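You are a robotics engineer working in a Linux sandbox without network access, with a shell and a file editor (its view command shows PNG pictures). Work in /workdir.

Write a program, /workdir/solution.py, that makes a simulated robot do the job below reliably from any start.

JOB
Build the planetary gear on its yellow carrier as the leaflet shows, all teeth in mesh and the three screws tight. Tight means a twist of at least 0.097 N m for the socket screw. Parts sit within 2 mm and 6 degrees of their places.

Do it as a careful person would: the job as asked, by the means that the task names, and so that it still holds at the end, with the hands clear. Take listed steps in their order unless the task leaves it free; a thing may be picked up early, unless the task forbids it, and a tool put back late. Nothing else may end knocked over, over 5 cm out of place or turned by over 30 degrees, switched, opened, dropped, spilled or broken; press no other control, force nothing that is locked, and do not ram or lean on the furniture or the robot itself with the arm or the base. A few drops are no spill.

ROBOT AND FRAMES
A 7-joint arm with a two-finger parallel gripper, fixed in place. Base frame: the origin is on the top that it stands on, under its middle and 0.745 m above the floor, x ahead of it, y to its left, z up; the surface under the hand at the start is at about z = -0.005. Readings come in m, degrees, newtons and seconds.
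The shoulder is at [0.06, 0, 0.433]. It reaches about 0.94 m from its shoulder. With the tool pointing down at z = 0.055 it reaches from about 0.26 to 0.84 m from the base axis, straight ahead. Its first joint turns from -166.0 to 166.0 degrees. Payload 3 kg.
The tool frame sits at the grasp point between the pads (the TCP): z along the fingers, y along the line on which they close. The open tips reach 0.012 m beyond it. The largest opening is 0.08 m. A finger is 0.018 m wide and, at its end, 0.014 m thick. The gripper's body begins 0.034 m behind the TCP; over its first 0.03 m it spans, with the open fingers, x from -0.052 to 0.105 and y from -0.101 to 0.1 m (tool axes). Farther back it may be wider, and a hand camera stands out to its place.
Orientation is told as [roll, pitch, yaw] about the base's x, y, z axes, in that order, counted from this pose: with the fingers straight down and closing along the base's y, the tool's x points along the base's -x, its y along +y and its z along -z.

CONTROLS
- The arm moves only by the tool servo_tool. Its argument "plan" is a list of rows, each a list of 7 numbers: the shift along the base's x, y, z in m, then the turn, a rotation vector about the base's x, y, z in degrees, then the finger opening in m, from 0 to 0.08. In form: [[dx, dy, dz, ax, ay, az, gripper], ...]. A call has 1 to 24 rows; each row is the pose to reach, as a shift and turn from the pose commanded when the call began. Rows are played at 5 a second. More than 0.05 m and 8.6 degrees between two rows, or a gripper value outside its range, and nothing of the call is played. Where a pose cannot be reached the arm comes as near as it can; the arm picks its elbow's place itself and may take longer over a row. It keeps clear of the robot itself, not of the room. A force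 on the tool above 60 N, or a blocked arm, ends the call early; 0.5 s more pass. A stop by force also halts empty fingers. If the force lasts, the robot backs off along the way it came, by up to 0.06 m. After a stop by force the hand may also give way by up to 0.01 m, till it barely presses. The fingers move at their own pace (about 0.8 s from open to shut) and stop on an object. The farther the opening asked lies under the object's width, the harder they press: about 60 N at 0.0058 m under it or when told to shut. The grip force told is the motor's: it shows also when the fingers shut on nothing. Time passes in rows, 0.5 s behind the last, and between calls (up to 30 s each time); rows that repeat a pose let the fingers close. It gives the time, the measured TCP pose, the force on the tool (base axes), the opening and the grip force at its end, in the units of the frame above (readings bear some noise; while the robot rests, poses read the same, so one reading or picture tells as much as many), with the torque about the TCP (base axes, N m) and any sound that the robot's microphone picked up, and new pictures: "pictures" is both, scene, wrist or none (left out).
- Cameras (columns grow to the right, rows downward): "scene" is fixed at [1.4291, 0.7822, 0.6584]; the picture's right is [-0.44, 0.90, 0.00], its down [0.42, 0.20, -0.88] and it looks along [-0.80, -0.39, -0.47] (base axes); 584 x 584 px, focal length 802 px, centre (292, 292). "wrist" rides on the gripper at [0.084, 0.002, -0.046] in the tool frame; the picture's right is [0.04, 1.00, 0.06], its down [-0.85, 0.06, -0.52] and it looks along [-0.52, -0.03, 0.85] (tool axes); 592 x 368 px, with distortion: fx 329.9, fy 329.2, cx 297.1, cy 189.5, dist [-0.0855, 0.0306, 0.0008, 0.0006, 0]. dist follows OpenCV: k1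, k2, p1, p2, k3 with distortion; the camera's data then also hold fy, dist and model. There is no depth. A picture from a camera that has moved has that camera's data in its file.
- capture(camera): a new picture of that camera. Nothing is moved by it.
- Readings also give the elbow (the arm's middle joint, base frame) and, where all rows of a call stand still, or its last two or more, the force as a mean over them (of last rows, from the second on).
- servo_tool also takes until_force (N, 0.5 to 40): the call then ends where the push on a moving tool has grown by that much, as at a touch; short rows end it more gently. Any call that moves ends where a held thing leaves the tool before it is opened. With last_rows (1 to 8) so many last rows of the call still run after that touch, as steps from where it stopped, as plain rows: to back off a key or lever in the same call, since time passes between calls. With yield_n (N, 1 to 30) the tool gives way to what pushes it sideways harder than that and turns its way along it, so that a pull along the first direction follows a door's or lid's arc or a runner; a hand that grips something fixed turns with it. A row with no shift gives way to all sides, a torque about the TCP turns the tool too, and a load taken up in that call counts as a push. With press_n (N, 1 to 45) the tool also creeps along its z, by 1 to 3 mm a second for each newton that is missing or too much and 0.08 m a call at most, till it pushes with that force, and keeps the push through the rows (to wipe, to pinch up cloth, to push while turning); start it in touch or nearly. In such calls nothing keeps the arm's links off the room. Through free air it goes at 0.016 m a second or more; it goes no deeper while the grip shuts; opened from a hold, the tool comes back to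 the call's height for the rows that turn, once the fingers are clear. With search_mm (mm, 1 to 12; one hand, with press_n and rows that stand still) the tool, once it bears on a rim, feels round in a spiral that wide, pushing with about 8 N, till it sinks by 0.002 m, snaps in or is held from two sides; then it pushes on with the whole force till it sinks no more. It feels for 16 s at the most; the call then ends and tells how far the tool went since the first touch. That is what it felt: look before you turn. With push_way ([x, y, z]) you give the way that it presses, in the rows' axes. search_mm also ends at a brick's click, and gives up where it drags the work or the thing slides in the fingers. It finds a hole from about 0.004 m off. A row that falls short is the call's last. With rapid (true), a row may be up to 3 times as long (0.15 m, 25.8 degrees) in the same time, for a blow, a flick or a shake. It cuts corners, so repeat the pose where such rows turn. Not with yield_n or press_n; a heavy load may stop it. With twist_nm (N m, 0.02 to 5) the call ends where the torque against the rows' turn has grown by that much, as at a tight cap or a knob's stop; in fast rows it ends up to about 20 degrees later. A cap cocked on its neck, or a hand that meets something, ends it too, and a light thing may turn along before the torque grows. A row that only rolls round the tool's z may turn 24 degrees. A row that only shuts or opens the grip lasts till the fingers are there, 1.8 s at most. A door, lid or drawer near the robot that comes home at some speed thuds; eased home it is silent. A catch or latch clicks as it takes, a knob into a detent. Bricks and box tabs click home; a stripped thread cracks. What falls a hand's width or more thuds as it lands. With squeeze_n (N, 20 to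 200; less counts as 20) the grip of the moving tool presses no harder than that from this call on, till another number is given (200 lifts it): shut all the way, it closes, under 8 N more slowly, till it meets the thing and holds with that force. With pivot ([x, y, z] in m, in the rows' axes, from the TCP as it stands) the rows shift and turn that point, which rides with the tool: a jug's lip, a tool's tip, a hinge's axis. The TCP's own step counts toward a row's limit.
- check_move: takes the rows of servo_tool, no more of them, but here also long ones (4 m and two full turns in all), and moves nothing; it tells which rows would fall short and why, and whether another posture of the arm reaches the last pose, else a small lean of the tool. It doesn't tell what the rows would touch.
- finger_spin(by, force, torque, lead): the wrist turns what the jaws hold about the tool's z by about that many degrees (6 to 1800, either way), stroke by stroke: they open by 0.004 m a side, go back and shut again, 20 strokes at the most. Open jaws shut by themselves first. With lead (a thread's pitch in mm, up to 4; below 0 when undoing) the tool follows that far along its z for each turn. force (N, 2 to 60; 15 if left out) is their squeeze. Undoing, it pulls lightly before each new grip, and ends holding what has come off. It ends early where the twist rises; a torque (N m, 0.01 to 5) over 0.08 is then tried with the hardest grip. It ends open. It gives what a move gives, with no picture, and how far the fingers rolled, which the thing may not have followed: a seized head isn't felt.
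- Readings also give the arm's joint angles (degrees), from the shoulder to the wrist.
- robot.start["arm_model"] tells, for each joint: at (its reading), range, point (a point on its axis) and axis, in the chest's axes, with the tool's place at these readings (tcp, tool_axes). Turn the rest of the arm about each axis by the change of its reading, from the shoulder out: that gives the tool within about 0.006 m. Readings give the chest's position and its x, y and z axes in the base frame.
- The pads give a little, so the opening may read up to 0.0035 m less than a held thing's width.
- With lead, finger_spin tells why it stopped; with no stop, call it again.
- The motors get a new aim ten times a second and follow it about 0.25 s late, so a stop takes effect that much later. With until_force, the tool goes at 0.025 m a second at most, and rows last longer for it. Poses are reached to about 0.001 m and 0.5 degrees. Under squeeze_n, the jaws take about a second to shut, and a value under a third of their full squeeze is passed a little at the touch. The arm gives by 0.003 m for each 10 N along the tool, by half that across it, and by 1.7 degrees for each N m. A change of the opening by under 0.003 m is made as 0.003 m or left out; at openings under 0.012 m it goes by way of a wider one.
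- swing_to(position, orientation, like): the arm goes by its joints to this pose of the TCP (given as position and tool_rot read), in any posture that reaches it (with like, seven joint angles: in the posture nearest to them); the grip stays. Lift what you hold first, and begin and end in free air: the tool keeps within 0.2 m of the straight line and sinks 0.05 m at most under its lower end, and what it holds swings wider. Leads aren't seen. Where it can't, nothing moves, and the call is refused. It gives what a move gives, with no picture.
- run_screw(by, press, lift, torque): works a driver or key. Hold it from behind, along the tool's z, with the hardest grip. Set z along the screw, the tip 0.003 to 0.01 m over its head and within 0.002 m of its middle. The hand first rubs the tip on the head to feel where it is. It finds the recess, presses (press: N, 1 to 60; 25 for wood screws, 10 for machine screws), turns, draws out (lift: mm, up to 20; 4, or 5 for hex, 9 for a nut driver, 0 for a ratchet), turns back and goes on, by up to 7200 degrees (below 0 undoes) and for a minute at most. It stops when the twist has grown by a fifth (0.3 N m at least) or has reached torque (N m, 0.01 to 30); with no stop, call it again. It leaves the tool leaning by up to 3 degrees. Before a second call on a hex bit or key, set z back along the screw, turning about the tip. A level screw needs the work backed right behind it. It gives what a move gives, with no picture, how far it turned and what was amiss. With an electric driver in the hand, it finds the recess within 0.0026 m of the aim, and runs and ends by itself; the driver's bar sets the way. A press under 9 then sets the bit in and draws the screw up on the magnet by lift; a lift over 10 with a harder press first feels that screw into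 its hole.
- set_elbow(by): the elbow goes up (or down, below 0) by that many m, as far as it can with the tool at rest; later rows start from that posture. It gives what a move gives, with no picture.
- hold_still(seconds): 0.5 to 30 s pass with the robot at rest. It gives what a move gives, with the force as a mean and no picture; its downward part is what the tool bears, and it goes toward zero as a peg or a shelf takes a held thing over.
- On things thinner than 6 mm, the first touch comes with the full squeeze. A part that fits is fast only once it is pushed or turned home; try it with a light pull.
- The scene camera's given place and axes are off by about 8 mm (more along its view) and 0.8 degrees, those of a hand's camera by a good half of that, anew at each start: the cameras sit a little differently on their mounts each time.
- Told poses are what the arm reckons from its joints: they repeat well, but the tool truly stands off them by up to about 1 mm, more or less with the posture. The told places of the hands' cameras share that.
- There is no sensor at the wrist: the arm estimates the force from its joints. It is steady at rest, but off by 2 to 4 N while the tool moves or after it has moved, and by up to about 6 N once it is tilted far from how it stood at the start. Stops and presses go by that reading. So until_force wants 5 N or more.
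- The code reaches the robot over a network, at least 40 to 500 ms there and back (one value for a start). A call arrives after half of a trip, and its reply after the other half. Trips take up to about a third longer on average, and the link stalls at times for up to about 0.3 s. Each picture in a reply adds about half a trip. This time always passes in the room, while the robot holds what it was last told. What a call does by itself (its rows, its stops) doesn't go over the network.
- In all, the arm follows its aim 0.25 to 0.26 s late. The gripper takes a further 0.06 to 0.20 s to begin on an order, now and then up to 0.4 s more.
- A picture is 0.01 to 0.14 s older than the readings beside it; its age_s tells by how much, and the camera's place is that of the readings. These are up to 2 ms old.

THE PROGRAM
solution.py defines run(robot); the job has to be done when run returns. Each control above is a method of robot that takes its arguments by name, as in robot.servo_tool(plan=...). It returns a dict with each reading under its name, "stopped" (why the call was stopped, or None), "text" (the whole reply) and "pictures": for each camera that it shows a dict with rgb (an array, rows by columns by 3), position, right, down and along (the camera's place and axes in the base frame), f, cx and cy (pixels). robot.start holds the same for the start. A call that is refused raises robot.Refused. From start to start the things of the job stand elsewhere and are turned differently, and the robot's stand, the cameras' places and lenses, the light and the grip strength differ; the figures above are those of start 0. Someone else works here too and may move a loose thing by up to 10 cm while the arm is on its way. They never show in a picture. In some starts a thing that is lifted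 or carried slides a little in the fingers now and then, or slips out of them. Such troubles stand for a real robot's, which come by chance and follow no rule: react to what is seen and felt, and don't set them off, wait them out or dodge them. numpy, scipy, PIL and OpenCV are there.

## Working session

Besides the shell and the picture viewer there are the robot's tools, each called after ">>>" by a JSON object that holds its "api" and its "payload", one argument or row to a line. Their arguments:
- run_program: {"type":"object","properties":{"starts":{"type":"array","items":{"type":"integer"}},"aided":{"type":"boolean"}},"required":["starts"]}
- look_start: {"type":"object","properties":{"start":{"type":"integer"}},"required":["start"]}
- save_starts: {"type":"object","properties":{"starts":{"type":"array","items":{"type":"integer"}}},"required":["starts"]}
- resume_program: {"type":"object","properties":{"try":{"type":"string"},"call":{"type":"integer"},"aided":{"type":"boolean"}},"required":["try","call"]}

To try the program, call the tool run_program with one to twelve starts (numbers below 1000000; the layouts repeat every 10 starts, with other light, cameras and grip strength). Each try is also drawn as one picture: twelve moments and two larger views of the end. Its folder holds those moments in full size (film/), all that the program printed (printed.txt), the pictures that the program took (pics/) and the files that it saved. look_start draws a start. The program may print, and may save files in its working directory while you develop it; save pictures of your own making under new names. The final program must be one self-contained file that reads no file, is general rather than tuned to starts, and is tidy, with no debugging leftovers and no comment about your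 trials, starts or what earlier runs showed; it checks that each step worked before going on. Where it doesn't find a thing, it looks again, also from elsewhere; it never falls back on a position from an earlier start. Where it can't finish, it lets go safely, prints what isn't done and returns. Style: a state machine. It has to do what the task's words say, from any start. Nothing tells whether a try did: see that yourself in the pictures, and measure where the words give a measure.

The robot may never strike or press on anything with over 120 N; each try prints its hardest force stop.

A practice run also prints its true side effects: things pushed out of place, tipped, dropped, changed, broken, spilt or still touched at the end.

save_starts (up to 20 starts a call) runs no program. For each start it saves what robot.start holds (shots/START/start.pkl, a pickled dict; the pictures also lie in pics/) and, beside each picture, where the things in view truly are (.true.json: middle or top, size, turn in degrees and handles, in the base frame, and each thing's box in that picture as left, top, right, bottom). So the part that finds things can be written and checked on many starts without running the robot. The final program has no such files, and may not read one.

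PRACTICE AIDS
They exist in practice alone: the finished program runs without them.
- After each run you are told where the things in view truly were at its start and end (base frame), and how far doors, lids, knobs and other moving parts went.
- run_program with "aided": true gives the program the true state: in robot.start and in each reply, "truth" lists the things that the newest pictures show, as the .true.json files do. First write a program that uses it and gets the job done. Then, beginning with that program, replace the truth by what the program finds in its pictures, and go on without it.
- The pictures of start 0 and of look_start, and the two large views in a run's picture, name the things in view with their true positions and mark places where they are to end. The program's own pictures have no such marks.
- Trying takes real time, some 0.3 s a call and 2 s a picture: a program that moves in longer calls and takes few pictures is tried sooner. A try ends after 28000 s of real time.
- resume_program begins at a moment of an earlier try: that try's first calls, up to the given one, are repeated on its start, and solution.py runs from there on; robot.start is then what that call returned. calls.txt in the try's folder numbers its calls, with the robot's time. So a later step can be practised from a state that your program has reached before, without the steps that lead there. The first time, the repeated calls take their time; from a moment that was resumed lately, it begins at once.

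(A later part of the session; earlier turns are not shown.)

>>> {"api": "run_program", "payload": {
  "starts": [1,2,3,4,5,6,7,8,9,10]
}}

```text
start 1: the program ran to its end; ended at 50 s after 33 calls; force stops 0; side effects: none; picture: runs/006_start1/film.png
truly, at the start (base frame, m): thrust washer middle [0.051, -0.421, 0.017], turned 143.0 degrees; thrust washer middle [0.092, -0.377, 0.017], turned 112.0 degrees; thrust washer middle [0.134, -0.335, 0.017], turned -43.0 degrees; needle bearing middle [0.015, -0.362, 0.016], turned -164.0 degrees; needle bearing middle [0.036, -0.321, 0.016], turned 141.0 degrees; needle bearing middle [0.075, -0.297, 0.016], turned 110.0 degrees; planet gear middle [-0.025, -0.342, 0.016], turned -81.0 degrees; planet gear middle [0.003, -0.29, 0.016], turned 54.0 degrees; planet gear middle [0.052, -0.25, 0.016], turned -155.0 degrees; spacer collar middle [-0.085, -0.289, 0.019], turned -44.0 degrees; spacer collar middle [-0.043, -0.246, 0.019], turned -169.0 degrees; spacer collar middle [-0.001, -0.203, 0.019], turned -44.0 degrees; thrust button middle [0.242, -0.279, 0.0], turned -68.0 degrees; sun gear middle [0.153, -0.153, 0.028], turned 4.0 degrees; ring gear middle [0.378, -0.633, 0.008], turned -56.0 degrees; keeper plate middle [0.435, -0.439, 0.007], turned -46.0 degrees
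truly, at the end (base frame, m): thrust washer middle [0.051, -0.421, 0.017], turned 143.0 degrees; thrust washer middle [0.092, -0.377, 0.017], turned 112.0 degrees; thrust washer middle [0.134, -0.335, 0.017], turned -43.0 degrees; needle bearing middle [0.015, -0.362, 0.016], turned -164.0 degrees; needle bearing middle [0.036, -0.321, 0.016], turned 141.0 degrees; needle bearing middle [0.075, -0.297, 0.016], turned 110.0 degrees; planet gear middle [-0.025, -0.342, 0.016], turned -81.0 degrees; planet gear middle [0.003, -0.29, 0.016], turned 54.0 degrees; planet gear middle [0.052, -0.25, 0.016], turned -155.0 degrees; spacer collar middle [-0.085, -0.289, 0.019], turned -44.0 degrees; spacer collar middle [-0.043, -0.246, 0.019], turned -169.0 degrees; spacer collar middle [-0.001, -0.203, 0.019], turned -44.0 degrees; thrust button middle [0.242, -0.279, 0.0], turned -68.0 degrees; sun gear middle [0.153, -0.153, 0.028], turned 4.0 degrees; ring gear middle [0.378, -0.633, 0.008], turned -56.0 degrees; keeper plate middle [0.435, -0.439, 0.007], turned -46.0 degrees
[(np.float32(0.97282076), array([ 0.259, -0.438,  0.015])), (np.float32(0.9424614), array([ 0.265, -0.45 ,  0.015]))]
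[ 0.3129 -0.4402  0.3045 -0.     30.      0.    ] 0.20385883730870766
[-60.3, 13.3, 8.3, 120.3, -27.2, 68.9, -36.8] [[-48.  13.  -4. 121. -24.  68. -39.]]
[  0.4372  -0.5846   0.3284 -45.      10.       0.    ] 0.2496783727198727
[-59.8, 38.7, 4.4, 75.5, -4.8, 76.2, -9.2] [[-56.  38.  -0.  76.  -2.  75. -11.]]
[ 0.475  -0.357   0.3284 15.     10.      0.    ] 0.30684460091277055
[-55.1, 10.5, 17.2, 120.5, -13.6, 56.4, -44.7] [[-36.  10.  -2. 121.  -9.  56. -48.]]
[  0.2765  -0.3083   0.2915 -75.      50.       0.    ] 0.47539030634960266
[-65.9, 13.2, 5.1, 125.0, 10.2, 90.8, 10.3] [[-62.  13.   1. 125.  11.  91.  10.]]
[  0.153   -0.3625   0.2915 -30.      50.       0.    ] 0.3058162373599068
[-65.7, 9.0, 3.0, 131.7, -25.0, 85.3, -19.9] [[-59.   9.  -3. 132. -24.  85. -20.]]
[   0.043    -0.519     0.3284 -165.       10.        0.    ] 0.5611795056187955
[-76.2, 4.7, -18.3, 128.6, 14.2, 50.9, 61.4] [[-97.   5.   3. 129.  12.  51.  63.]]
[   0.2212   -0.6656    0.3284 -105.       10.        0.    ] 0.3008917714683926
[-75.3, 35.3, -2.9, 81.3, 6.4, 72.5, 24.9] [[-78.  35.   1.  81.   4.  72.  26.]]
[   0.2752   -0.4081    0.1462 -145.5659    0.        0.    ] 0.13522006442921178
[  0.2416  -0.4289   0.1213 -65.5659   0.       0.    ] 0.2666667062174196
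[  0.2674  -0.4871   0.1198 -65.5659  35.       0.    ] 2.965336811942458e-05
[  0.2334  -0.4246   0.2252 -65.5659  15.       0.    ] 3.819644855994585e-05
[ 0.2458 -0.4554  0.1296 24.4341  0.      0.    ] 0.3000003363469546
[  0.2771  -0.4484   0.1296 114.4341   0.       0.    ] 0.30000001484547906
[  0.2604  -0.4116   0.1292 114.4341  20.       0.    ] 0.101233249587571
[ 0.3003 -0.4306  0.1238 24.4341 30.      0.    ] 0.4638833179973473
(array([-0.0013,  0.0007,  0.0062,  0.0033,  0.0036,  0.0014]), Carrier(centre=array([ 0.2575, -0.4351,  0.0164]), turn=np.float64(42.391215032928635), scale=np.float64(1.026547578897541)))
every row is in reach
cpu 1

start 2: the program ran to its end; ended at 43 s after 33 calls; force stops 0; side effects: none; picture: runs/006_start2/film.png
truly, at the start (base frame, m): thrust washer middle [0.429, 0.231, 0.01], turned 89.0 degrees; thrust washer middle [0.371, 0.233, 0.01], turned -105.0 degrees; thrust washer middle [0.313, 0.233, 0.01], turned 67.0 degrees; needle bearing middle [0.422, 0.153, 0.01], turned -175.0 degrees; needle bearing middle [0.39, 0.176, 0.01], turned 172.0 degrees; needle bearing middle [0.305, 0.166, 0.01], turned 38.0 degrees; planet gear middle [0.436, 0.105, 0.01], turned -90.0 degrees; planet gear middle [0.368, 0.109, 0.01], turned -102.0 degrees; planet gear middle [0.31, 0.111, 0.01], turned -135.0 degrees; spacer collar middle [0.423, 0.046, 0.012], turned 88.0 degrees; spacer collar middle [0.366, 0.048, 0.012], turned 150.0 degrees; spacer collar middle [0.309, 0.05, 0.012], turned -11.0 degrees; thrust button middle [0.232, 0.253, -0.005], turned 111.0 degrees; sun gear middle [0.207, 0.13, 0.023], turned 44.0 degrees; ring gear middle [0.399, 0.577, 0.003], turned 93.0 degrees; keeper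 plate middle [0.225, 0.595, 0.002], turned 68.0 degrees
truly, at the end (base frame, m): thrust washer middle [0.429, 0.231, 0.01], turned 89.0 degrees; thrust washer middle [0.371, 0.233, 0.01], turned -105.0 degrees; thrust washer middle [0.313, 0.233, 0.01], turned 67.0 degrees; needle bearing middle [0.422, 0.153, 0.01], turned -175.0 degrees; needle bearing middle [0.39, 0.176, 0.01], turned 172.0 degrees; needle bearing middle [0.305, 0.166, 0.01], turned 38.0 degrees; planet gear middle [0.436, 0.105, 0.01], turned -90.0 degrees; planet gear middle [0.368, 0.109, 0.01], turned -102.0 degrees; planet gear middle [0.31, 0.111, 0.01], turned -135.0 degrees; spacer collar middle [0.423, 0.046, 0.012], turned 88.0 degrees; spacer collar middle [0.366, 0.048, 0.012], turned 150.0 degrees; spacer collar middle [0.309, 0.05, 0.012], turned -11.0 degrees; thrust button middle [0.232, 0.253, -0.005], turned 111.0 degrees; sun gear middle [0.207, 0.13, 0.023], turned 44.0 degrees; ring gear middle [0.399, 0.577, 0.003], turned 93.0 degrees; keeper plate middle [0.225, 0.595, 0.002], turned 68.0 degrees
[(np.float32(0.9318424), array([0.337, 0.462, 0.015])), (np.float32(0.62424713), array([0.307, 0.438, 0.015])), (np.float32(0.5427688), array([ 0.346, -0.675,  0.015]))]
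[ 0.3905  0.4625  0.3054  0.     30.      0.    ] 0.20646488154159892
[45.7, 23.5, 2.3, 104.3, 21.4, 74.8, 37.9] [[ 44.  23.   4. 105.  21.  74.  38.]]
[  0.3181   0.69     0.3291 105.      10.       0.    ] 0.4501042669306958
[61.9, 48.7, 15.7, 59.9, -17.2, 81.9, -27.9] [[ 72.  47.  -1.  61.  -5.  80. -33.]]
[  0.1381   0.5792   0.3291 150.      10.       0.    ] 0.3039342787001521
[59.9, 16.4, 26.3, 113.9, -19.8, 57.1, -52.9] [[ 87.  15.  -3. 114. -10.  56. -59.]]
[ 0.2247  0.3947  0.2925 15.     50.      0.    ] 0.5635715559000083
[45.9, 14.7, 8.7, 123.9, 27.6, 84.2, 26.7] [[ 50.  15.   4. 124.  28.  85.  26.]]
[ 0.3391  0.3311  0.2925 75.     50.      0.    ] 0.26688382335593797
[48.6, 21.0, 8.7, 113.3, -16.2, 94.9, -11.0] [[ 59.  21.  -2. 113. -14.  94. -13.]]
[  0.5439   0.3644   0.3291 -15.      10.       0.    ] 0.4035395384211245
[39.1, 19.6, -4.4, 106.4, 10.4, 61.2, 44.3] [[ 33.  19.   2. 107.   8.  61.  46.]]
[ 0.5379  0.5757  0.3291 30.     10.      0.    ] 0.35732697589824525
[48.1, 53.2, 2.8, 50.3, 1.2, 85.8, 20.0] [[49. 53.  1. 50.  3. 86. 19.]]
[  0.2853   0.4579   0.1483 -20.9455   0.       0.    ] 0.16981922587580178
[ 0.2882  0.4297  0.1232 59.0545  0.      0.    ] 0.266667622154198
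[ 0.3208  0.4855  0.1205 59.0545 35.      0.    ] 0.00010565984195186824
[ 0.2789  0.429   0.227  59.0545 15.      0.    ] 0.0001017229215249745
[  0.3137   0.4118   0.1315 149.0545   0.       0.    ] 0.3000012372342965
[  0.3274   0.4407   0.1315 239.0545   0.       0.    ] 0.300000948719064
[  0.3063   0.4056   0.1305 239.0545  20.       0.    ] 0.0450579336656292
[  0.2617   0.4429   0.1246 149.0545  30.       0.    ] 0.4592496981254805
(array([ 0.0007, -0.0011,  0.0142, -0.0008, -0.0058,  0.0049]), Carrier(centre=array([0.3066, 0.4308, 0.0113]), turn=np.float64(89.66511795365608), scale=np.float64(1.0394828642017602)))
every row is in reach
cpu 1

start 3: the program ran to its end; ended at 46 s after 33 calls; force stops 0; side effects: none; picture: runs/006_start3/film.png
truly, at the start (base frame, m): thrust washer middle [0.36, -0.05, 0.017], turned -4.0 degrees; thrust washer middle [0.368, 0.003, 0.017], turned -12.0 degrees; thrust washer middle [0.375, 0.057, 0.017], turned 1.0 degrees; needle bearing middle [0.291, -0.022, 0.015], turned 55.0 degrees; needle bearing middle [0.292, 0.023, 0.015], turned -69.0 degrees; needle bearing middle [0.3, 0.067, 0.015], turned 163.0 degrees; planet gear middle [0.231, -0.032, 0.015], turned -164.0 degrees; planet gear middle [0.239, 0.022, 0.015], turned 3.0 degrees; planet gear middle [0.261, 0.082, 0.015], turned -157.0 degrees; spacer collar middle [0.166, -0.023, 0.018], turned -8.0 degrees; spacer collar middle [0.174, 0.031, 0.018], turned -64.0 degrees; spacer collar middle [0.181, 0.084, 0.018], turned -8.0 degrees; thrust button middle [0.347, 0.152, 0.0], turned 32.0 degrees; sun gear middle [0.235, 0.204, 0.025], turned -5.0 degrees; ring gear middle [0.715, 0.057, 0.007], turned 6.0 degrees; keeper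 plate middle [0.716, 0.2, 0.006], turned -9.0 degrees
truly, at the end (base frame, m): thrust washer middle [0.36, -0.05, 0.017], turned -4.0 degrees; thrust washer middle [0.368, 0.003, 0.017], turned -12.0 degrees; thrust washer middle [0.375, 0.057, 0.017], turned 1.0 degrees; needle bearing middle [0.291, -0.022, 0.015], turned 55.0 degrees; needle bearing middle [0.292, 0.023, 0.015], turned -69.0 degrees; needle bearing middle [0.3, 0.067, 0.015], turned 163.0 degrees; planet gear middle [0.231, -0.032, 0.015], turned -164.0 degrees; planet gear middle [0.239, 0.022, 0.015], turned 3.0 degrees; planet gear middle [0.261, 0.082, 0.015], turned -157.0 degrees; spacer collar middle [0.166, -0.023, 0.018], turned -8.0 degrees; spacer collar middle [0.174, 0.031, 0.018], turned -64.0 degrees; spacer collar middle [0.181, 0.084, 0.018], turned -8.0 degrees; thrust button middle [0.347, 0.152, 0.0], turned 32.0 degrees; sun gear middle [0.235, 0.204, 0.025], turned -5.0 degrees; ring gear middle [0.715, 0.057, 0.007], turned 6.0 degrees; keeper plate middle [0.716, 0.2, 0.006], turned -9.0 degrees
[(np.float32(0.86527973), array([0.523, 0.06 , 0.015])), (np.float32(0.6869234), array([0.52 , 0.078, 0.015]))]
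[ 0.5737  0.0586  0.3138  0.     30.      0.    ] 0.13927137918340107
[5.5, 20.1, 0.0, 106.6, 2.8, 83.0, 4.1] [[  5.  20.   0. 107.   3.  83.   5.]]
[ 0.6965  0.2034  0.336  45.     10.      0.    ] 0.19961894192624993
[12.3, 32.0, 8.4, 85.8, -9.2, 72.1, -21.7] [[ 20.  31.  -1.  86.  -4.  71. -25.]]
[  0.4856   0.282    0.336  105.      10.       0.    ] 0.2593692440925659
[15.3, 2.6, 20.8, 129.9, -13.4, 51.9, -60.4] [[ 38.   3.  -2. 130. -12.  52. -61.]]
[  0.401    0.1065   0.3013 -30.      50.       0.    ] 0.5503017488254238
[0.4, 4.7, 3.3, 135.6, 25.1, 84.6, 21.1] [[  0.   5.   3. 135.  25.  85.  21.]]
[ 0.4233 -0.0273  0.3013 15.     50.      0.    ] 0.27030522657581035
[-0.7, 10.6, 2.2, 126.9, -10.5, 91.9, -9.1] [[  3.  11.  -1. 127. -10.  92.  -9.]]
[  0.5604  -0.162    0.336  -75.      10.       0.    ] 0.35616484134150184
[-9.9, 6.2, -10.5, 124.6, 11.4, 55.8, 47.5] [[-22.   6.   2. 125.  10.  55.  49.]]
[  0.7339  -0.0186   0.336  -15.      10.       0.    ] 0.24855797185854858
[-2.8, 33.2, 0.9, 83.2, 1.5, 73.3, 12.4] [[-2. 33.  0. 83.  2. 73. 12.]]
[  0.5254   0.1133   0.1552 -72.6162   0.       0.    ] 0.1920541708928588
[0.5045 0.0864 0.13   7.3838 0.     0.    ] 0.2666666914114836
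[ 0.5733  0.096   0.129   7.3838 35.      0.    ] 0.0001621935656635758
[ 0.501   0.0932  0.2352  7.3838 15.      0.    ] 0.00015928530625476043
[ 0.5143  0.0538  0.1384 97.3838  0.      0.    ] 0.3000000322155355
[  0.5469   0.0691   0.1384 187.3838   0.       0.    ] 0.3000000109290798
[  0.5037   0.0635   0.1387 187.3838  20.       0.    ] 0.0952059679365073
[ 0.506   0.118   0.1332 97.3838 30.      0.    ] 0.46480227889307263
(array([-0.002 , -0.0026,  0.0083, -0.0016, -0.0033, -0.0058]), Carrier(centre=array([0.5208, 0.0731, 0.0148]), turn=np.float64(70.5251315417486), scale=np.float64(0.9327522106616543)))
every row is in reach
cpu 1

start 4: the program ran to its end; ended at 48 s after 33 calls; force stops 0; side effects: none; picture: runs/006_start4/film.png
truly, at the start (base frame, m): thrust washer middle [0.434, 0.045, 0.015], turned -127.0 degrees; thrust washer middle [0.392, 0.08, 0.015], turned 46.0 degrees; thrust washer middle [0.351, 0.114, 0.015], turned 81.0 degrees; needle bearing middle [0.402, 0.018, 0.014], turned 70.0 degrees; needle bearing middle [0.364, 0.021, 0.014], turned 128.0 degrees; needle bearing middle [0.311, 0.086, 0.014], turned -155.0 degrees; planet gear middle [0.363, -0.037, 0.014], turned -116.0 degrees; planet gear middle [0.325, 0.002, 0.014], turned 134.0 degrees; planet gear middle [0.275, 0.022, 0.014], turned 133.0 degrees; spacer collar middle [0.321, -0.093, 0.017], turned -57.0 degrees; spacer collar middle [0.279, -0.059, 0.017], turned 51.0 degrees; spacer collar middle [0.237, -0.025, 0.017], turned 51.0 degrees; thrust button middle [0.298, 0.263, -0.001], turned 58.0 degrees; sun gear middle [0.374, 0.208, 0.025], turned 26.0 degrees; ring gear middle [0.715, 0.386, 0.007], turned 54.0 degrees; keeper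 plate middle [0.599, 0.468, 0.006], turned 68.0 degrees
truly, at the end (base frame, m): thrust washer middle [0.434, 0.045, 0.015], turned -127.0 degrees; thrust washer middle [0.392, 0.08, 0.015], turned 46.0 degrees; thrust washer middle [0.351, 0.114, 0.015], turned 81.0 degrees; needle bearing middle [0.402, 0.018, 0.014], turned 70.0 degrees; needle bearing middle [0.364, 0.021, 0.014], turned 128.0 degrees; needle bearing middle [0.311, 0.086, 0.014], turned -155.0 degrees; planet gear middle [0.363, -0.037, 0.014], turned -116.0 degrees; planet gear middle [0.325, 0.002, 0.014], turned 134.0 degrees; planet gear middle [0.275, 0.022, 0.014], turned 133.0 degrees; spacer collar middle [0.321, -0.093, 0.017], turned -57.0 degrees; spacer collar middle [0.279, -0.059, 0.017], turned 51.0 degrees; spacer collar middle [0.237, -0.025, 0.017], turned 51.0 degrees; thrust button middle [0.298, 0.263, -0.001], turned 58.0 degrees; sun gear middle [0.374, 0.208, 0.025], turned 26.0 degrees; ring gear middle [0.715, 0.386, 0.007], turned 54.0 degrees; keeper plate middle [0.599, 0.468, 0.006], turned 68.0 degrees
[(np.float32(0.8844446), array([0.505, 0.354, 0.015])), (np.float32(0.53035504), array([ 0.178, -0.297,  0.015]))]
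[ 0.5405  0.3595  0.3001  0.     40.      0.    ] 0.038888244186544144
[24.7, 39.3, 7.5, 80.4, 15.0, 95.3, 28.4] [[28. 39.  3. 80. 17. 96. 27.]]
[  0.5376   0.5557   0.318  105.      20.       0.    ] 1.2601975073566483
[44.9, 52.4, 16.1, 55.1, -27.5, 88.3, -44.4] [[ 55.  51.  -3.  56. -13.  86. -49.]]
[  0.3612   0.514    0.318  135.      20.       0.    ] 0.16314699399478164
[41.2, 21.2, 25.6, 108.8, -31.3, 63.7, -52.0] [[ 68.  19.  -4. 110. -20.  60. -59.]]
[  0.2908   0.3263   0.318  180.      20.       0.    ] 0.41877520538197
[38.0, -19.7, 21.0, 160.9, -21.3, 28.4, -103.6] [[ 61. -18.  -4. 160. -35.  32. -94.]]
[ 0.4545  0.2332  0.2954 60.     50.      0.    ] 0.9808596787796444
[17.7, 25.5, 22.7, 107.8, -22.7, 98.3, -9.9] [[ 40.  24.  -2. 109. -16.  95. -17.]]
[  0.6488   0.194    0.318  -45.      20.       0.    ] 0.40314288105913165
[7.6, 25.1, 7.1, 100.2, 15.3, 66.2, 51.7] [[ 11.  25.   4. 100.  17.  66.  50.]]
[  0.7131   0.348    0.318  -30.      20.       0.    ] 1.3240911279002996
[18.5, 53.6, 10.2, 52.5, 7.9, 86.0, 54.1] [[22. 53.  3. 53. 14. 86. 52.]]
[  0.4265   0.3596   0.1368 -41.4976   0.       0.    ] 0.038325257526821005
[ 0.4291  0.3079  0.1134 38.5024  0.      0.    ] 0.2666666848674595
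[ 0.477   0.3462  0.1231 38.5024 35.      0.    ] 2.0748399322394834e-05
[ 0.4144  0.298   0.2187 38.5024 15.      0.    ] 1.783711321634062e-05
[  0.4746   0.2869   0.1212 128.5024   0.       0.    ] 0.30000002136986664
[  0.4918   0.3374   0.1212 218.5024   0.       0.    ] 0.3000000729612121
[  0.4616   0.3134   0.1274 218.5024  20.       0.    ] 0.0009228965505174766
[  0.4385   0.3323   0.1254 128.5024  30.       0.    ] 0.4672674348344984
(array([-0.0029, -0.0021, -0.0001, -0.0072,  0.0009,  0.0022]), Carrier(centre=array([0.4582, 0.3184, 0.0153]), turn=np.float64(-1.5369065619286502), scale=np.float64(0.9362511146860176)))
every row is in reach
cpu 1

start 5: the program ran to its end; ended at 46 s after 33 calls; force stops 0; side effects: none; picture: runs/006_start5/film.png
truly, at the start (base frame, m): thrust washer middle [0.397, -0.219, 0.013], turned -9.0 degrees; thrust washer middle [0.398, -0.16, 0.013], turned -166.0 degrees; thrust washer middle [0.399, -0.1, 0.013], turned 174.0 degrees; needle bearing middle [0.35, -0.21, 0.012], turned -30.0 degrees; needle bearing middle [0.338, -0.173, 0.012], turned -38.0 degrees; needle bearing middle [0.333, -0.126, 0.012], turned 160.0 degrees; planet gear middle [0.269, -0.229, 0.012], turned -52.0 degrees; planet gear middle [0.287, -0.151, 0.012], turned -112.0 degrees; planet gear middle [0.275, -0.09, 0.012], turned -83.0 degrees; spacer collar middle [0.2, -0.216, 0.015], turned -1.0 degrees; spacer collar middle [0.201, -0.157, 0.015], turned 168.0 degrees; spacer collar middle [0.201, -0.097, 0.015], turned -174.0 degrees; thrust button middle [0.351, -0.029, -0.002], turned 12.0 degrees; sun gear middle [0.239, -0.004, 0.024], turned -13.0 degrees; ring gear middle [0.744, -0.183, 0.006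], turned -8.0 degrees; keeper plate middle [0.739, -0.014, 0.005], turned -36.0 degrees
truly, at the end (base frame, m): thrust washer middle [0.397, -0.219, 0.013], turned -9.0 degrees; thrust washer middle [0.398, -0.16, 0.013], turned -166.0 degrees; thrust washer middle [0.399, -0.1, 0.013], turned 174.0 degrees; needle bearing middle [0.35, -0.21, 0.012], turned -30.0 degrees; needle bearing middle [0.338, -0.173, 0.012], turned -38.0 degrees; needle bearing middle [0.333, -0.126, 0.012], turned 160.0 degrees; planet gear middle [0.269, -0.229, 0.012], turned -52.0 degrees; planet gear middle [0.287, -0.151, 0.012], turned -112.0 degrees; planet gear middle [0.275, -0.09, 0.012], turned -83.0 degrees; spacer collar middle [0.2, -0.216, 0.015], turned -1.0 degrees; spacer collar middle [0.201, -0.157, 0.015], turned 168.0 degrees; spacer collar middle [0.201, -0.097, 0.015], turned -174.0 degrees; thrust button middle [0.351, -0.029, -0.002], turned 12.0 degrees; sun gear middle [0.239, -0.004, 0.024], turned -13.0 degrees; ring gear middle [0.744, -0.183, 0.006], turned -8.0 degrees; keeper plate middle [0.739, -0.014, 0.005], turned -36.0 degrees
[(np.float32(0.9631234), array([ 0.562, -0.081,  0.015])), (np.float32(0.8883959), array([ 0.55 , -0.081,  0.015]))]
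[ 0.6021 -0.0803  0.3025 -0.     40.      0.    ] 0.07402342100032147
[-12.6, 33.5, 7.5, 88.8, -7.5, 97.8, -3.3] [[-6. 33. -1. 89. -4. 98. -6.]]
[ 0.7619  0.0076  0.3218 30.     20.      0.    ] 0.11023501520303006
[-3.7, 48.9, 12.0, 59.3, -17.0, 91.3, -21.8] [[  4.  48.  -2.  60.  -8.  90. -26.]]
[ 0.5852  0.1364  0.3218 90.     20.      0.    ] 0.24269339475129603
[-3.6, 11.7, 24.2, 120.9, -27.8, 58.9, -53.0] [[ 24.  11.  -4. 121. -22.  57. -57.]]
[  0.3962   0.0623   0.3218 135.      20.       0.    ] 0.9881275590581596
[2.4, -31.7, 14.5, 170.3, -18.2, 31.7, -104.7] [[ 17. -31.  -3. 169. -33.  36. -95.]]
[ 0.4452 -0.1336  0.2969  0.     50.      0.    ] 1.019182150812183
[-36.0, 19.1, 23.5, 117.2, -15.3, 95.6, -4.5] [[-12.  17.  -1. 118. -10.  94. -10.]]
[  0.5388  -0.2984   0.3218 -90.      20.       0.    ] 0.32799638231731754
[-44.0, 16.7, 8.0, 112.0, 15.3, 64.5, 45.6] [[-40.  16.   4. 112.  17.  64.  45.]]
[  0.7387  -0.2098   0.3218 -30.      20.       0.    ] 0.28814980240347576
[-26.3, 54.8, 16.2, 49.2, -8.0, 96.6, 15.9] [[-19.  54.   1.  49.   3.  96.  12.]]
[  0.5774  -0.031    0.1404 -89.1659   0.       0.    ] 0.1972204750105319
[ 0.5381 -0.0639  0.1171 -9.1659  0.      0.    ] 0.2666667065951394
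[ 0.6005 -0.0735  0.1255 -9.1659 35.      0.    ] 3.092853204472925e-05
[ 0.5218 -0.0553  0.2215 -9.1659 15.      0.    ] 4.1567342575794965e-05
[ 0.5483 -0.113   0.1249 80.8341  0.      0.    ] 0.3000007624502997
[  0.5989  -0.0966   0.1249 170.8341   0.       0.    ] 0.30000000450781306
[  0.5597  -0.0903   0.1305 170.8341  20.       0.    ] 0.0007060134218875568
[ 0.5578 -0.054   0.128  80.8341 30.      0.    ] 0.46735108111028845
(array([ 0.0021,  0.0036, -0.003 , -0.0027, -0.0066, -0.0003]), Carrier(centre=array([ 0.5704, -0.0797,  0.0138]), turn=np.float64(16.514450760509572), scale=np.float64(0.9493757176134935)))
every row is in reach
cpu 1

start 6: the program ran to its end; ended at 54 s after 33 calls; force stops 0; side effects: none; picture: runs/006_start6/film.png
truly, at the start (base frame, m): thrust washer middle [0.411, -0.13, 0.014], turned -149.0 degrees; thrust washer middle [0.37, -0.083, 0.014], turned 47.0 degrees; thrust washer middle [0.329, -0.035, 0.014], turned -156.0 degrees; needle bearing middle [0.379, -0.173, 0.012], turned -171.0 degrees; needle bearing middle [0.335, -0.142, 0.012], turned -140.0 degrees; needle bearing middle [0.271, -0.057, 0.012], turned -137.0 degrees; planet gear middle [0.32, -0.218, 0.012], turned -60.0 degrees; planet gear middle [0.27, -0.163, 0.012], turned 165.0 degrees; planet gear middle [0.235, -0.108, 0.012], turned -11.0 degrees; spacer collar middle [0.272, -0.252, 0.016], turned 41.0 degrees; spacer collar middle [0.231, -0.204, 0.016], turned 80.0 degrees; spacer collar middle [0.19, -0.157, 0.016], turned 41.0 degrees; thrust button middle [0.283, 0.06, -0.002], turned 36.0 degrees; sun gear middle [0.427, -0.032, 0.023], turned 40.0 degrees; ring gear middle [0.722, 0.157, 0.005], turned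 18.0 degrees; keeper plate middle [0.558, 0.315, 0.004], turned 45.0 degrees
truly, at the end (base frame, m): thrust washer middle [0.411, -0.13, 0.014], turned -149.0 degrees; thrust washer middle [0.37, -0.083, 0.014], turned 47.0 degrees; thrust washer middle [0.329, -0.035, 0.014], turned -156.0 degrees; needle bearing middle [0.379, -0.173, 0.012], turned -171.0 degrees; needle bearing middle [0.335, -0.142, 0.012], turned -140.0 degrees; needle bearing middle [0.271, -0.057, 0.012], turned -137.0 degrees; planet gear middle [0.32, -0.218, 0.012], turned -60.0 degrees; planet gear middle [0.27, -0.163, 0.012], turned 165.0 degrees; planet gear middle [0.235, -0.108, 0.012], turned -11.0 degrees; spacer collar middle [0.272, -0.252, 0.016], turned 41.0 degrees; spacer collar middle [0.231, -0.204, 0.016], turned 80.0 degrees; spacer collar middle [0.19, -0.157, 0.016], turned 41.0 degrees; thrust button middle [0.283, 0.06, -0.002], turned 36.0 degrees; sun gear middle [0.427, -0.032, 0.023], turned 40.0 degrees; ring gear middle [0.722, 0.157, 0.005], turned 18.0 degrees; keeper plate middle [0.558, 0.315, 0.004], turned 45.0 degrees
[(np.float32(0.9584138), array([0.538, 0.123, 0.015])), (np.float32(0.94673026), array([0.538, 0.123, 0.015])), (np.float32(0.5942612), array([0.721, 0.156, 0.015])), (np.float32(0.51669097), array([0.721, 0.162, 0.015]))]
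[ 0.5768  0.1164  0.2967  0.     40.      0.    ] 0.11000112945893697
[12.3, 30.4, -2.8, 94.7, 7.5, 94.8, 7.2] [[ 9. 30.  1. 95.  6. 94.  9.]]
[ 0.6859  0.2854  0.3159 60.     20.      0.    ] 0.23578867286523164
[23.1, 43.6, 6.6, 68.7, -14.7, 85.7, -27.9] [[ 29.  43.  -2.  69.  -9.  85. -30.]]
[  0.4713   0.3322   0.3159 120.      20.       0.    ] 0.2726643042729291
[25.9, 8.8, 18.5, 125.6, -27.5, 54.8, -57.9] [[ 48.   8.  -4. 126. -24.  53. -60.]]
[  0.4085   0.147    0.2914 -30.      50.       0.    ] 1.023683667769602
[9.6, 7.5, -1.0, 133.8, 28.9, 82.5, 23.3] [[  5.   8.   4. 134.  28.  82.  23.]]
[ 0.4525  0.0228  0.2914 30.     50.      0.    ] 0.678697453987738
[10.4, 14.7, 0.6, 122.7, -14.7, 90.9, -12.6] [[ 13.  15.  -2. 123. -14.  91. -13.]]
[  0.6047  -0.0862   0.3159 -60.      20.       0.    ] 0.3470030830981199
[-1.1, 16.3, -13.0, 113.5, 19.6, 66.3, 35.8] [[-16.  16.   3. 114.  15.  65.  39.]]
[ 0.7526  0.0761  0.3159  0.     20.      0.    ] 0.228890470805973
[6.5, 49.2, -1.5, 58.2, 3.0, 92.6, 4.9] [[ 5. 49.  0. 58.  2. 92.  6.]]
[  0.5294   0.1672   0.1366 -65.5696   0.       0.    ] 0.21856530322571022
[ 0.5153  0.1235  0.1131 14.4304  0.      0.    ] 0.26666668477905947
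[ 0.5734  0.1391  0.1197 14.4304 35.      0.    ] 8.32157884641412e-06
[ 0.4967  0.1258  0.217  14.4304 15.      0.    ] 2.1952674836381077e-05
[  0.5428   0.0928   0.1209 104.4304   0.       0.    ] 0.3000000033120805
[  0.5726   0.1265   0.1209 194.4304   0.       0.    ] 0.30000002187090985
[  0.5356   0.117    0.1252 194.4304  20.       0.    ] 0.02363223951706823
[  0.5286   0.1481   0.1223 104.4304  30.       0.    ] 0.47489301078810536
(array([ 0.0017, -0.0011,  0.0011,  0.007 , -0.0066,  0.0054]), Carrier(centre=array([0.5372, 0.1232, 0.0127]), turn=np.float64(103.28486851227254), scale=np.float64(0.938118198108546)))
every row is in reach
cpu 2

start 7: the program ran to its end; ended at 44 s after 33 calls; force stops 0; side effects: none; picture: runs/006_start7/film.png
truly, at the start (base frame, m): thrust washer middle [0.536, 0.384, 0.013], turned -21.0 degrees; thrust washer middle [0.543, 0.323, 0.013], turned -3.0 degrees; thrust washer middle [0.551, 0.261, 0.013], turned -155.0 degrees; needle bearing middle [0.596, 0.372, 0.012], turned 162.0 degrees; needle bearing middle [0.603, 0.342, 0.012], turned -102.0 degrees; needle bearing middle [0.6, 0.282, 0.012], turned -35.0 degrees; planet gear middle [0.659, 0.399, 0.012], turned -38.0 degrees; planet gear middle [0.667, 0.338, 0.012], turned -55.0 degrees; planet gear middle [0.657, 0.265, 0.012], turned 85.0 degrees; spacer collar middle [0.721, 0.407, 0.015], turned -173.0 degrees; spacer collar middle [0.729, 0.345, 0.015], turned -173.0 degrees; spacer collar middle [0.736, 0.284, 0.015], turned -173.0 degrees; thrust button middle [0.507, 0.174, -0.003], turned -161.0 degrees; sun gear middle [0.643, 0.175, 0.025], turned 175.0 degrees; ring gear middle [0.158, 0.294, 0.005], turned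 149.0 degrees; keeper plate middle [0.181, 0.149, 0.004], turned -165.0 degrees
truly, at the end (base frame, m): thrust washer middle [0.536, 0.384, 0.013], turned -21.0 degrees; thrust washer middle [0.543, 0.323, 0.013], turned -3.0 degrees; thrust washer middle [0.551, 0.261, 0.013], turned -155.0 degrees; needle bearing middle [0.596, 0.372, 0.012], turned 162.0 degrees; needle bearing middle [0.603, 0.342, 0.012], turned -102.0 degrees; needle bearing middle [0.6, 0.282, 0.012], turned -35.0 degrees; planet gear middle [0.659, 0.399, 0.012], turned -38.0 degrees; planet gear middle [0.667, 0.338, 0.012], turned -55.0 degrees; planet gear middle [0.657, 0.265, 0.012], turned 85.0 degrees; spacer collar middle [0.721, 0.407, 0.015], turned -173.0 degrees; spacer collar middle [0.729, 0.345, 0.015], turned -173.0 degrees; spacer collar middle [0.736, 0.284, 0.015], turned -173.0 degrees; thrust button middle [0.507, 0.174, -0.003], turned -161.0 degrees; sun gear middle [0.643, 0.175, 0.025], turned 175.0 degrees; ring gear middle [0.158, 0.294, 0.005], turned 149.0 degrees; keeper plate middle [0.181, 0.149, 0.004], turned -165.0 degrees
[(np.float32(0.8962858), array([0.352, 0.27 , 0.015]))]
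[ 0.4015  0.2659  0.3135  0.     30.      0.    ] 0.02796751073218555
[29.2, 4.5, 2.5, 129.6, 15.9, 72.7, 23.4] [[ 29.   5.   3. 130.  16.  73.  23.]]
[ 0.4197  0.484   0.3354 75.     10.      0.    ] 0.2534877914420913
[40.2, 20.8, 15.7, 104.0, -9.6, 65.9, -14.9] [[ 55.  20.  -1. 104.  -4.  65. -19.]]
[  0.2005   0.4357   0.3354 135.      10.       0.    ] 0.21222757252917707
[46.2, -6.0, 28.3, 139.2, -7.4, 51.2, -56.0] [[ 77.  -5.  -2. 139. -11.  52. -53.]]
[ 0.2248  0.2377  0.3015 15.     50.      0.    ] 0.45321243754076773
[26.7, -3.4, 14.7, 145.6, 20.9, 85.2, 15.1] [[ 39.  -3.   3. 146.  20.  85.  16.]]
[ 0.3164  0.1437  0.3015 75.     50.      0.    ] 0.26237337695640967
[27.9, -3.8, 16.5, 146.4, -22.4, 83.4, -19.0] [[ 47.  -4.  -3. 146. -23.  84. -18.]]
[  0.5035   0.1043   0.3354 -45.      10.       0.    ] 0.4109951382793885
[9.1, -5.1, 1.4, 138.7, 10.8, 52.8, 48.6] [[  9.  -5.   2. 139.  11.  52.  49.]]
[ 0.5712  0.3184  0.3354 15.     10.      0.    ] 0.20305047744311508
[23.0, 20.4, 9.0, 103.9, -0.2, 65.8, 16.7] [[ 31.  20.   1. 104.   3.  66.  15.]]
[  0.297    0.2919   0.1582 -37.2418   0.       0.    ] 0.24375613724069128
[ 0.312   0.2649  0.1324 42.7582  0.      0.    ] 0.3510369790703429
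[ 0.3637  0.3129  0.129  42.7582 35.      0.    ] 0.00017037599132973088
[ 0.3117  0.2665  0.2378 42.7582 15.      0.    ] 0.00012196939519547596
[  0.3348   0.2627   0.141  132.7582   0.       0.    ] 0.3361335131238225
[  0.3337   0.2893   0.141  222.7582   0.       0.    ] 0.30106224672796134
[  0.3174   0.2743   0.1423 222.7582  10.       0.    ] 0.7219378479978058
[  0.2903   0.3108   0.1335 132.7582  30.       0.    ] 0.49335421868216855
(array([-0.0002,  0.0047, -0.0075, -0.0036, -0.0006,  0.0076]), Carrier(centre=array([0.3258, 0.2755, 0.0133]), turn=np.float64(47.703198231857215), scale=np.float64(1.0218560357802688)))
every row is in reach
cpu 1

start 8: the program ran to its end; ended at 51 s after 33 calls; force stops 0; side effects: none; picture: runs/006_start8/film.png
truly, at the start (base frame, m): thrust washer middle [0.485, -0.094, 0.01], turned 48.0 degrees; thrust washer middle [0.436, -0.063, 0.01], turned 45.0 degrees; thrust washer middle [0.386, -0.031, 0.01], turned 57.0 degrees; needle bearing middle [0.457, -0.158, 0.01], turned 86.0 degrees; needle bearing middle [0.395, -0.108, 0.01], turned 130.0 degrees; needle bearing middle [0.34, -0.073, 0.01], turned -56.0 degrees; planet gear middle [0.422, -0.192, 0.01], turned -141.0 degrees; planet gear middle [0.371, -0.152, 0.01], turned -101.0 degrees; planet gear middle [0.329, -0.119, 0.01], turned 103.0 degrees; spacer collar middle [0.392, -0.241, 0.012], turned 58.0 degrees; spacer collar middle [0.342, -0.209, 0.012], turned -15.0 degrees; spacer collar middle [0.292, -0.178, 0.012], turned 58.0 degrees; thrust button middle [0.293, 0.041, -0.004], turned 55.0 degrees; sun gear middle [0.248, 0.112, 0.022], turned 17.0 degrees; ring gear middle [0.638, 0.198, 0.003], turned 49.0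 degrees; keeper plate middle [0.414, 0.253, 0.002], turned 52.0 degrees
truly, at the end (base frame, m): thrust washer middle [0.485, -0.094, 0.01], turned 48.0 degrees; thrust washer middle [0.436, -0.063, 0.01], turned 45.0 degrees; thrust washer middle [0.386, -0.031, 0.01], turned 57.0 degrees; needle bearing middle [0.457, -0.158, 0.01], turned 86.0 degrees; needle bearing middle [0.395, -0.108, 0.01], turned 130.0 degrees; needle bearing middle [0.34, -0.073, 0.01], turned -56.0 degrees; planet gear middle [0.422, -0.192, 0.01], turned -141.0 degrees; planet gear middle [0.371, -0.152, 0.01], turned -101.0 degrees; planet gear middle [0.329, -0.119, 0.01], turned 103.0 degrees; spacer collar middle [0.392, -0.241, 0.012], turned 58.0 degrees; spacer collar middle [0.342, -0.209, 0.012], turned -15.0 degrees; spacer collar middle [0.292, -0.178, 0.012], turned 58.0 degrees; thrust button middle [0.293, 0.041, -0.004], turned 55.0 degrees; sun gear middle [0.248, 0.112, 0.022], turned 17.0 degrees; ring gear middle [0.638, 0.198, 0.003], turned 49.0 degrees; keeper plate middle [0.414, 0.253, 0.002], turned 52.0 degrees
[(np.float32(0.917145), array([0.502, 0.105, 0.015])), (np.float32(0.9047433), array([0.472, 0.099, 0.015]))]
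[ 0.5546  0.1051  0.3127  0.     30.      0.    ] 0.03429702877451365
[-7.3, 19.3, 18.8, 109.7, -0.1, 81.4, 12.1] [[  9.  18.   1. 110.   5.  82.   8.]]
[ 0.6782  0.2469  0.3356 30.     10.      0.    ] 0.15876265973622422
[4.2, 33.8, 23.1, 85.5, -14.2, 73.8, -0.1] [[22. 32. -0. 86. -1. 72. -7.]]
[ 0.4672  0.3285  0.3356 90.     10.      0.    ] 0.2653467869426568
[1.8, 7.7, 40.0, 124.6, -14.9, 57.1, -39.2] [[ 43.   6.  -2. 125.  -9.  56. -44.]]
[  0.3788   0.1425   0.2997 -15.      50.       0.    ] 0.4041999947726016
[-9.8, 6.0, 22.3, 134.6, 19.1, 85.9, 18.8] [[  9.   6.   3. 134.  20.  87.  17.]]
[ 0.4079  0.0171  0.2997 45.     50.      0.    ] 0.2591503812196666
[-7.6, 5.8, 23.2, 135.1, -23.9, 86.9, -16.9] [[ 18.   5.  -3. 136. -22.  86. -19.]]
[  0.5568  -0.1158   0.3356 -75.      10.       0.    ] 0.4566660148856335
[-20.8, 3.3, 5.4, 128.7, 10.3, 53.7, 53.2] [[-18.   3.   2. 129.  11.  54.  53.]]
[  0.7129   0.0234   0.3356 -30.      10.       0.    ] 0.21063193453211954
[-13.7, 29.6, 17.6, 91.3, -3.7, 68.9, 34.0] [[-0. 28.  1. 91.  5. 69. 29.]]
[  0.4583   0.1242   0.1586 -66.6367   0.       0.    ] 0.12212347839764877
[ 0.4663  0.0942  0.1329 13.3633  0.      0.    ] 0.26666677600270106
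[ 0.5348  0.1101  0.1278 13.3633 35.      0.    ] 1.3226492821283919e-06
[ 0.4679  0.0907  0.2374 13.3633 15.      0.    ] 4.864617011549745e-06
[  0.4857   0.0888   0.1414 103.3633   0.       0.    ] 0.3000012203197524
[  0.4896   0.1131   0.1414 193.3633   0.       0.    ] 0.30000016587263967
[  0.468    0.108    0.1423 193.3633  10.       0.    ] 0.5060139392421039
[  0.4706   0.1524   0.1325 103.3633  30.       0.    ] 0.4833361804966347
(array([-0.0031, -0.0002,  0.0042,  0.0016,  0.0013, -0.0035]), Carrier(centre=array([0.4742, 0.0997, 0.0113]), turn=np.float64(20.60370774455133), scale=np.float64(0.9576066175422597)))
every row is in reach
cpu 1

start 9: the program ran to its end; ended at 48 s after 33 calls; force stops 0; side effects: none; picture: runs/006_start9/film.png
truly, at the start (base frame, m): thrust washer middle [0.391, 0.188, 0.019], turned 53.0 degrees; thrust washer middle [0.347, 0.226, 0.019], turned -128.0 degrees; thrust washer middle [0.304, 0.263, 0.019], turned -113.0 degrees; needle bearing middle [0.358, 0.126, 0.017], turned -151.0 degrees; needle bearing middle [0.314, 0.18, 0.017], turned 115.0 degrees; needle bearing middle [0.263, 0.19, 0.017], turned -139.0 degrees; planet gear middle [0.319, 0.1, 0.017], turned 149.0 degrees; planet gear middle [0.264, 0.127, 0.017], turned 11.0 degrees; planet gear middle [0.22, 0.164, 0.017], turned 36.0 degrees; spacer collar middle [0.266, 0.04, 0.021], turned 50.0 degrees; spacer collar middle [0.222, 0.077, 0.021], turned 50.0 degrees; spacer collar middle [0.178, 0.114, 0.021], turned 50.0 degrees; thrust button middle [0.191, 0.317, 0.001], turned 28.0 degrees; sun gear middle [0.124, 0.286, 0.027], turned 24.0 degrees; ring gear middle [0.627, 0.433, 0.009], turned 57.0 degrees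; keeper plate middle [0.481, 0.575, 0.008], turned 74.0 degrees
truly, at the end (base frame, m): thrust washer middle [0.391, 0.188, 0.019], turned 53.0 degrees; thrust washer middle [0.347, 0.226, 0.019], turned -128.0 degrees; thrust washer middle [0.304, 0.263, 0.019], turned -113.0 degrees; needle bearing middle [0.358, 0.126, 0.017], turned -151.0 degrees; needle bearing middle [0.314, 0.18, 0.017], turned 115.0 degrees; needle bearing middle [0.263, 0.19, 0.017], turned -139.0 degrees; planet gear middle [0.319, 0.1, 0.017], turned 149.0 degrees; planet gear middle [0.264, 0.127, 0.017], turned 11.0 degrees; planet gear middle [0.22, 0.164, 0.017], turned 36.0 degrees; spacer collar middle [0.266, 0.04, 0.021], turned 50.0 degrees; spacer collar middle [0.222, 0.077, 0.021], turned 50.0 degrees; spacer collar middle [0.178, 0.114, 0.021], turned 50.0 degrees; thrust button middle [0.191, 0.317, 0.001], turned 28.0 degrees; sun gear middle [0.124, 0.286, 0.027], turned 24.0 degrees; ring gear middle [0.627, 0.433, 0.009], turned 57.0 degrees; keeper plate middle [0.481, 0.575, 0.008], turned 74.0 degrees
[(np.float32(0.9385221), array([0.433, 0.39 , 0.015])), (np.float32(0.8831515), array([0.442, 0.366, 0.015]))]
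[ 0.4676  0.384   0.3011  0.     40.      0.    ] 0.08049562240689394
[45.9, 31.1, -12.6, 94.4, 26.9, 91.4, 24.6] [[33. 30.  4. 95. 20. 89. 29.]]
[ 0.4943  0.6085  0.331  75.     10.      0.    ] 0.6585649775142953
[56.2, 53.3, -1.7, 49.7, -1.9, 86.6, -19.7] [[ 56.  53.  -1.  51.  -3.  86. -19.]]
[  0.2831   0.5437   0.3186 135.      20.       0.    ] 0.2884681274550335
[67.8, 19.0, 5.1, 109.3, -21.8, 63.1, -50.5] [[ 76.  19.  -4. 110. -19.  62. -52.]]
[  0.2243   0.354    0.3186 180.      20.       0.    ] 0.5751897293930525
[67.0, -18.9, 2.4, 159.4, -31.0, 36.3, -86.1] [[ 73. -19.  -4. 159. -34.  37. -84.]]
[ 0.4078  0.2599  0.2965 75.     50.      0.    ] 0.7855518177003665
[46.9, 18.1, -0.1, 117.1, -21.2, 90.9, -19.5] [[ 50.  18.  -3. 117. -21.  91. -20.]]
[  0.5829   0.2363   0.3186 -45.      20.       0.    ] 0.49057072989323464
[35.6, 17.5, -17.3, 112.3, 26.0, 63.0, 49.5] [[ 16.  17.   4. 113.  19.  61.  54.]]
[ 0.6417  0.426   0.3186  0.     20.      0.    ] 0.4660638590642292
[37.0, 53.6, -7.6, 51.0, 16.4, 93.1, 29.8] [[32. 53.  2. 51.  9. 92. 33.]]
[  0.3887   0.4123   0.1401 -33.7236   0.       0.    ] 0.11241242253571085
[ 0.4137  0.3662  0.1163 46.2764  0.      0.    ] 0.26666753271567034
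[ 0.4571  0.4117  0.1243 46.2764 35.      0.    ] 1.3752590039214656e-06
[ 0.4029  0.3561  0.2219 46.2764 15.      0.    ] 9.011866536648003e-07
[  0.4582   0.3695   0.1242 136.2764   0.       0.    ] 0.3000002886250999
[  0.4506   0.4182   0.1242 226.2764   0.       0.    ] 0.300000553942837
[  0.4234   0.3897   0.1295 226.2764  20.       0.    ] 0.00010751411713461811
[  0.4154   0.4104   0.1269 136.2764  30.       0.    ] 0.442946549293052
(array([-0.0045, -0.0065,  0.0034,  0.0001,  0.0097, -0.0077]), Carrier(centre=array([0.4238, 0.3902, 0.0169]), turn=np.float64(87.59616965837789), scale=np.float64(0.9343939557191463)))
every row is in reach
cpu 1

start 10: the program ran to its end; ended at 47 s after 33 calls; force stops 0; side effects: none; picture: runs/006_start10/film.png
truly, at the start (base frame, m): thrust washer middle [0.55, 0.44, 0.015], turned 28.0 degrees; thrust washer middle [0.555, 0.387, 0.015], turned -167.0 degrees; thrust washer middle [0.56, 0.333, 0.015], turned 165.0 degrees; needle bearing middle [0.615, 0.455, 0.014], turned 150.0 degrees; needle bearing middle [0.617, 0.409, 0.014], turned 81.0 degrees; needle bearing middle [0.624, 0.326, 0.014], turned -177.0 degrees; planet gear middle [0.661, 0.454, 0.014], turned -62.0 degrees; planet gear middle [0.68, 0.4, 0.014], turned -21.0 degrees; planet gear middle [0.667, 0.338, 0.014], turned 127.0 degrees; spacer collar middle [0.736, 0.46, 0.017], turned -174.0 degrees; spacer collar middle [0.742, 0.406, 0.017], turned -89.0 degrees; spacer collar middle [0.747, 0.353, 0.017], turned 156.0 degrees; thrust button middle [0.577, 0.196, -0.001], turned -170.0 degrees; sun gear middle [0.663, 0.203, 0.028], turned 165.0 degrees; ring gear middle [0.216, 0.34, 0.008], turned -161.0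 degrees; keeper plate middle [0.226, 0.187, 0.007], turned -178.0 degrees
truly, at the end (base frame, m): thrust washer middle [0.55, 0.44, 0.015], turned 28.0 degrees; thrust washer middle [0.555, 0.387, 0.015], turned -167.0 degrees; thrust washer middle [0.56, 0.333, 0.015], turned 165.0 degrees; needle bearing middle [0.615, 0.455, 0.014], turned 150.0 degrees; needle bearing middle [0.617, 0.409, 0.014], turned 81.0 degrees; needle bearing middle [0.624, 0.326, 0.014], turned -177.0 degrees; planet gear middle [0.661, 0.454, 0.014], turned -62.0 degrees; planet gear middle [0.68, 0.4, 0.014], turned -21.0 degrees; planet gear middle [0.667, 0.338, 0.014], turned 127.0 degrees; spacer collar middle [0.736, 0.46, 0.017], turned -174.0 degrees; spacer collar middle [0.742, 0.406, 0.017], turned -89.0 degrees; spacer collar middle [0.747, 0.353, 0.017], turned 156.0 degrees; thrust button middle [0.577, 0.196, -0.001], turned -170.0 degrees; sun gear middle [0.663, 0.203, 0.028], turned 165.0 degrees; ring gear middle [0.216, 0.34, 0.008], turned -161.0 degrees; keeper plate middle [0.226, 0.187, 0.007], turned -178.0 degrees
[(np.float32(0.97062474), array([0.436, 0.255, 0.015])), (np.float32(0.8740719), array([0.475, 0.243, 0.015]))]
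[ 0.4754  0.2553  0.3022  0.     40.      0.    ] 0.2254382065236324
[34.4, 21.1, -10.4, 109.3, 18.8, 88.1, 16.3] [[ 23.  21.   2. 110.  15.  87.  19.]]
[ 0.5499  0.4388  0.3213 45.     20.      0.    ] 0.3425494725392926
[43.3, 38.8, -1.5, 75.3, -0.2, 86.0, -2.9] [[42. 39. -0. 76. -1. 86. -3.]]
[  0.3337   0.4455   0.3213 105.      20.       0.    ] 0.40862484957487183
[54.4, 11.5, 8.5, 119.0, -16.4, 65.6, -33.4] [[ 65.  11.  -3. 119. -14.  65. -35.]]
[ 0.3083  0.2503  0.2967 15.     50.      0.    ] 0.5145721600723417
[40.3, 7.9, -4.3, 131.7, 16.4, 88.4, 12.9] [[ 34.   8.   2. 132.  16.  88.  14.]]
[ 0.3762  0.142   0.2967 75.     50.      0.    ] 0.44935168429230143
[40.7, 3.1, -1.8, 138.7, -26.9, 82.7, -21.8] [[ 42.   3.  -3. 139. -27.  83. -22.]]
[  0.5548   0.0714   0.3213 -60.      20.       0.    ] 0.659264748922073
[26.5, 5.6, -23.8, 128.4, 23.5, 58.3, 48.2] [[ -1.   5.   4. 128.  21.  58.  50.]]
[  0.6521   0.2483   0.3213 -15.      20.       0.    ] 0.3510333513478817
[29.0, 33.2, -12.0, 85.9, 17.3, 79.5, 26.9] [[18. 33.  2. 86. 10. 78. 31.]]
[  0.4052   0.2756   0.1484 -45.8552   0.       0.    ] 0.10285202250212225
[ 0.4276  0.2375  0.124  34.1448  0.      0.    ] 0.26666719493492
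[ 0.4826  0.2742  0.1257 34.1448 35.      0.    ] 2.4472378500489782e-05
[ 0.423   0.2277  0.2285 34.1448 15.      0.    ] 3.829912993297174e-05
[  0.4615   0.2406   0.1322 124.1448   0.       0.    ] 0.30000166477246465
[  0.4547   0.2789   0.1322 214.1448   0.       0.    ] 0.3000006983110986
[  0.4203   0.2555   0.1339 214.1448  20.       0.    ] 0.14583501937995805
[  0.4266   0.2919   0.1293 124.1448  30.       0.    ] 0.4806282512727797
(array([-0.0012, -0.0023,  0.0099, -0.0007,  0.0014, -0.0031]), Carrier(centre=array([0.4363, 0.256 , 0.0161]), turn=np.float64(50.54930737283958), scale=np.float64(1.0508398174163334)))
every row is in reach
cpu 1
```

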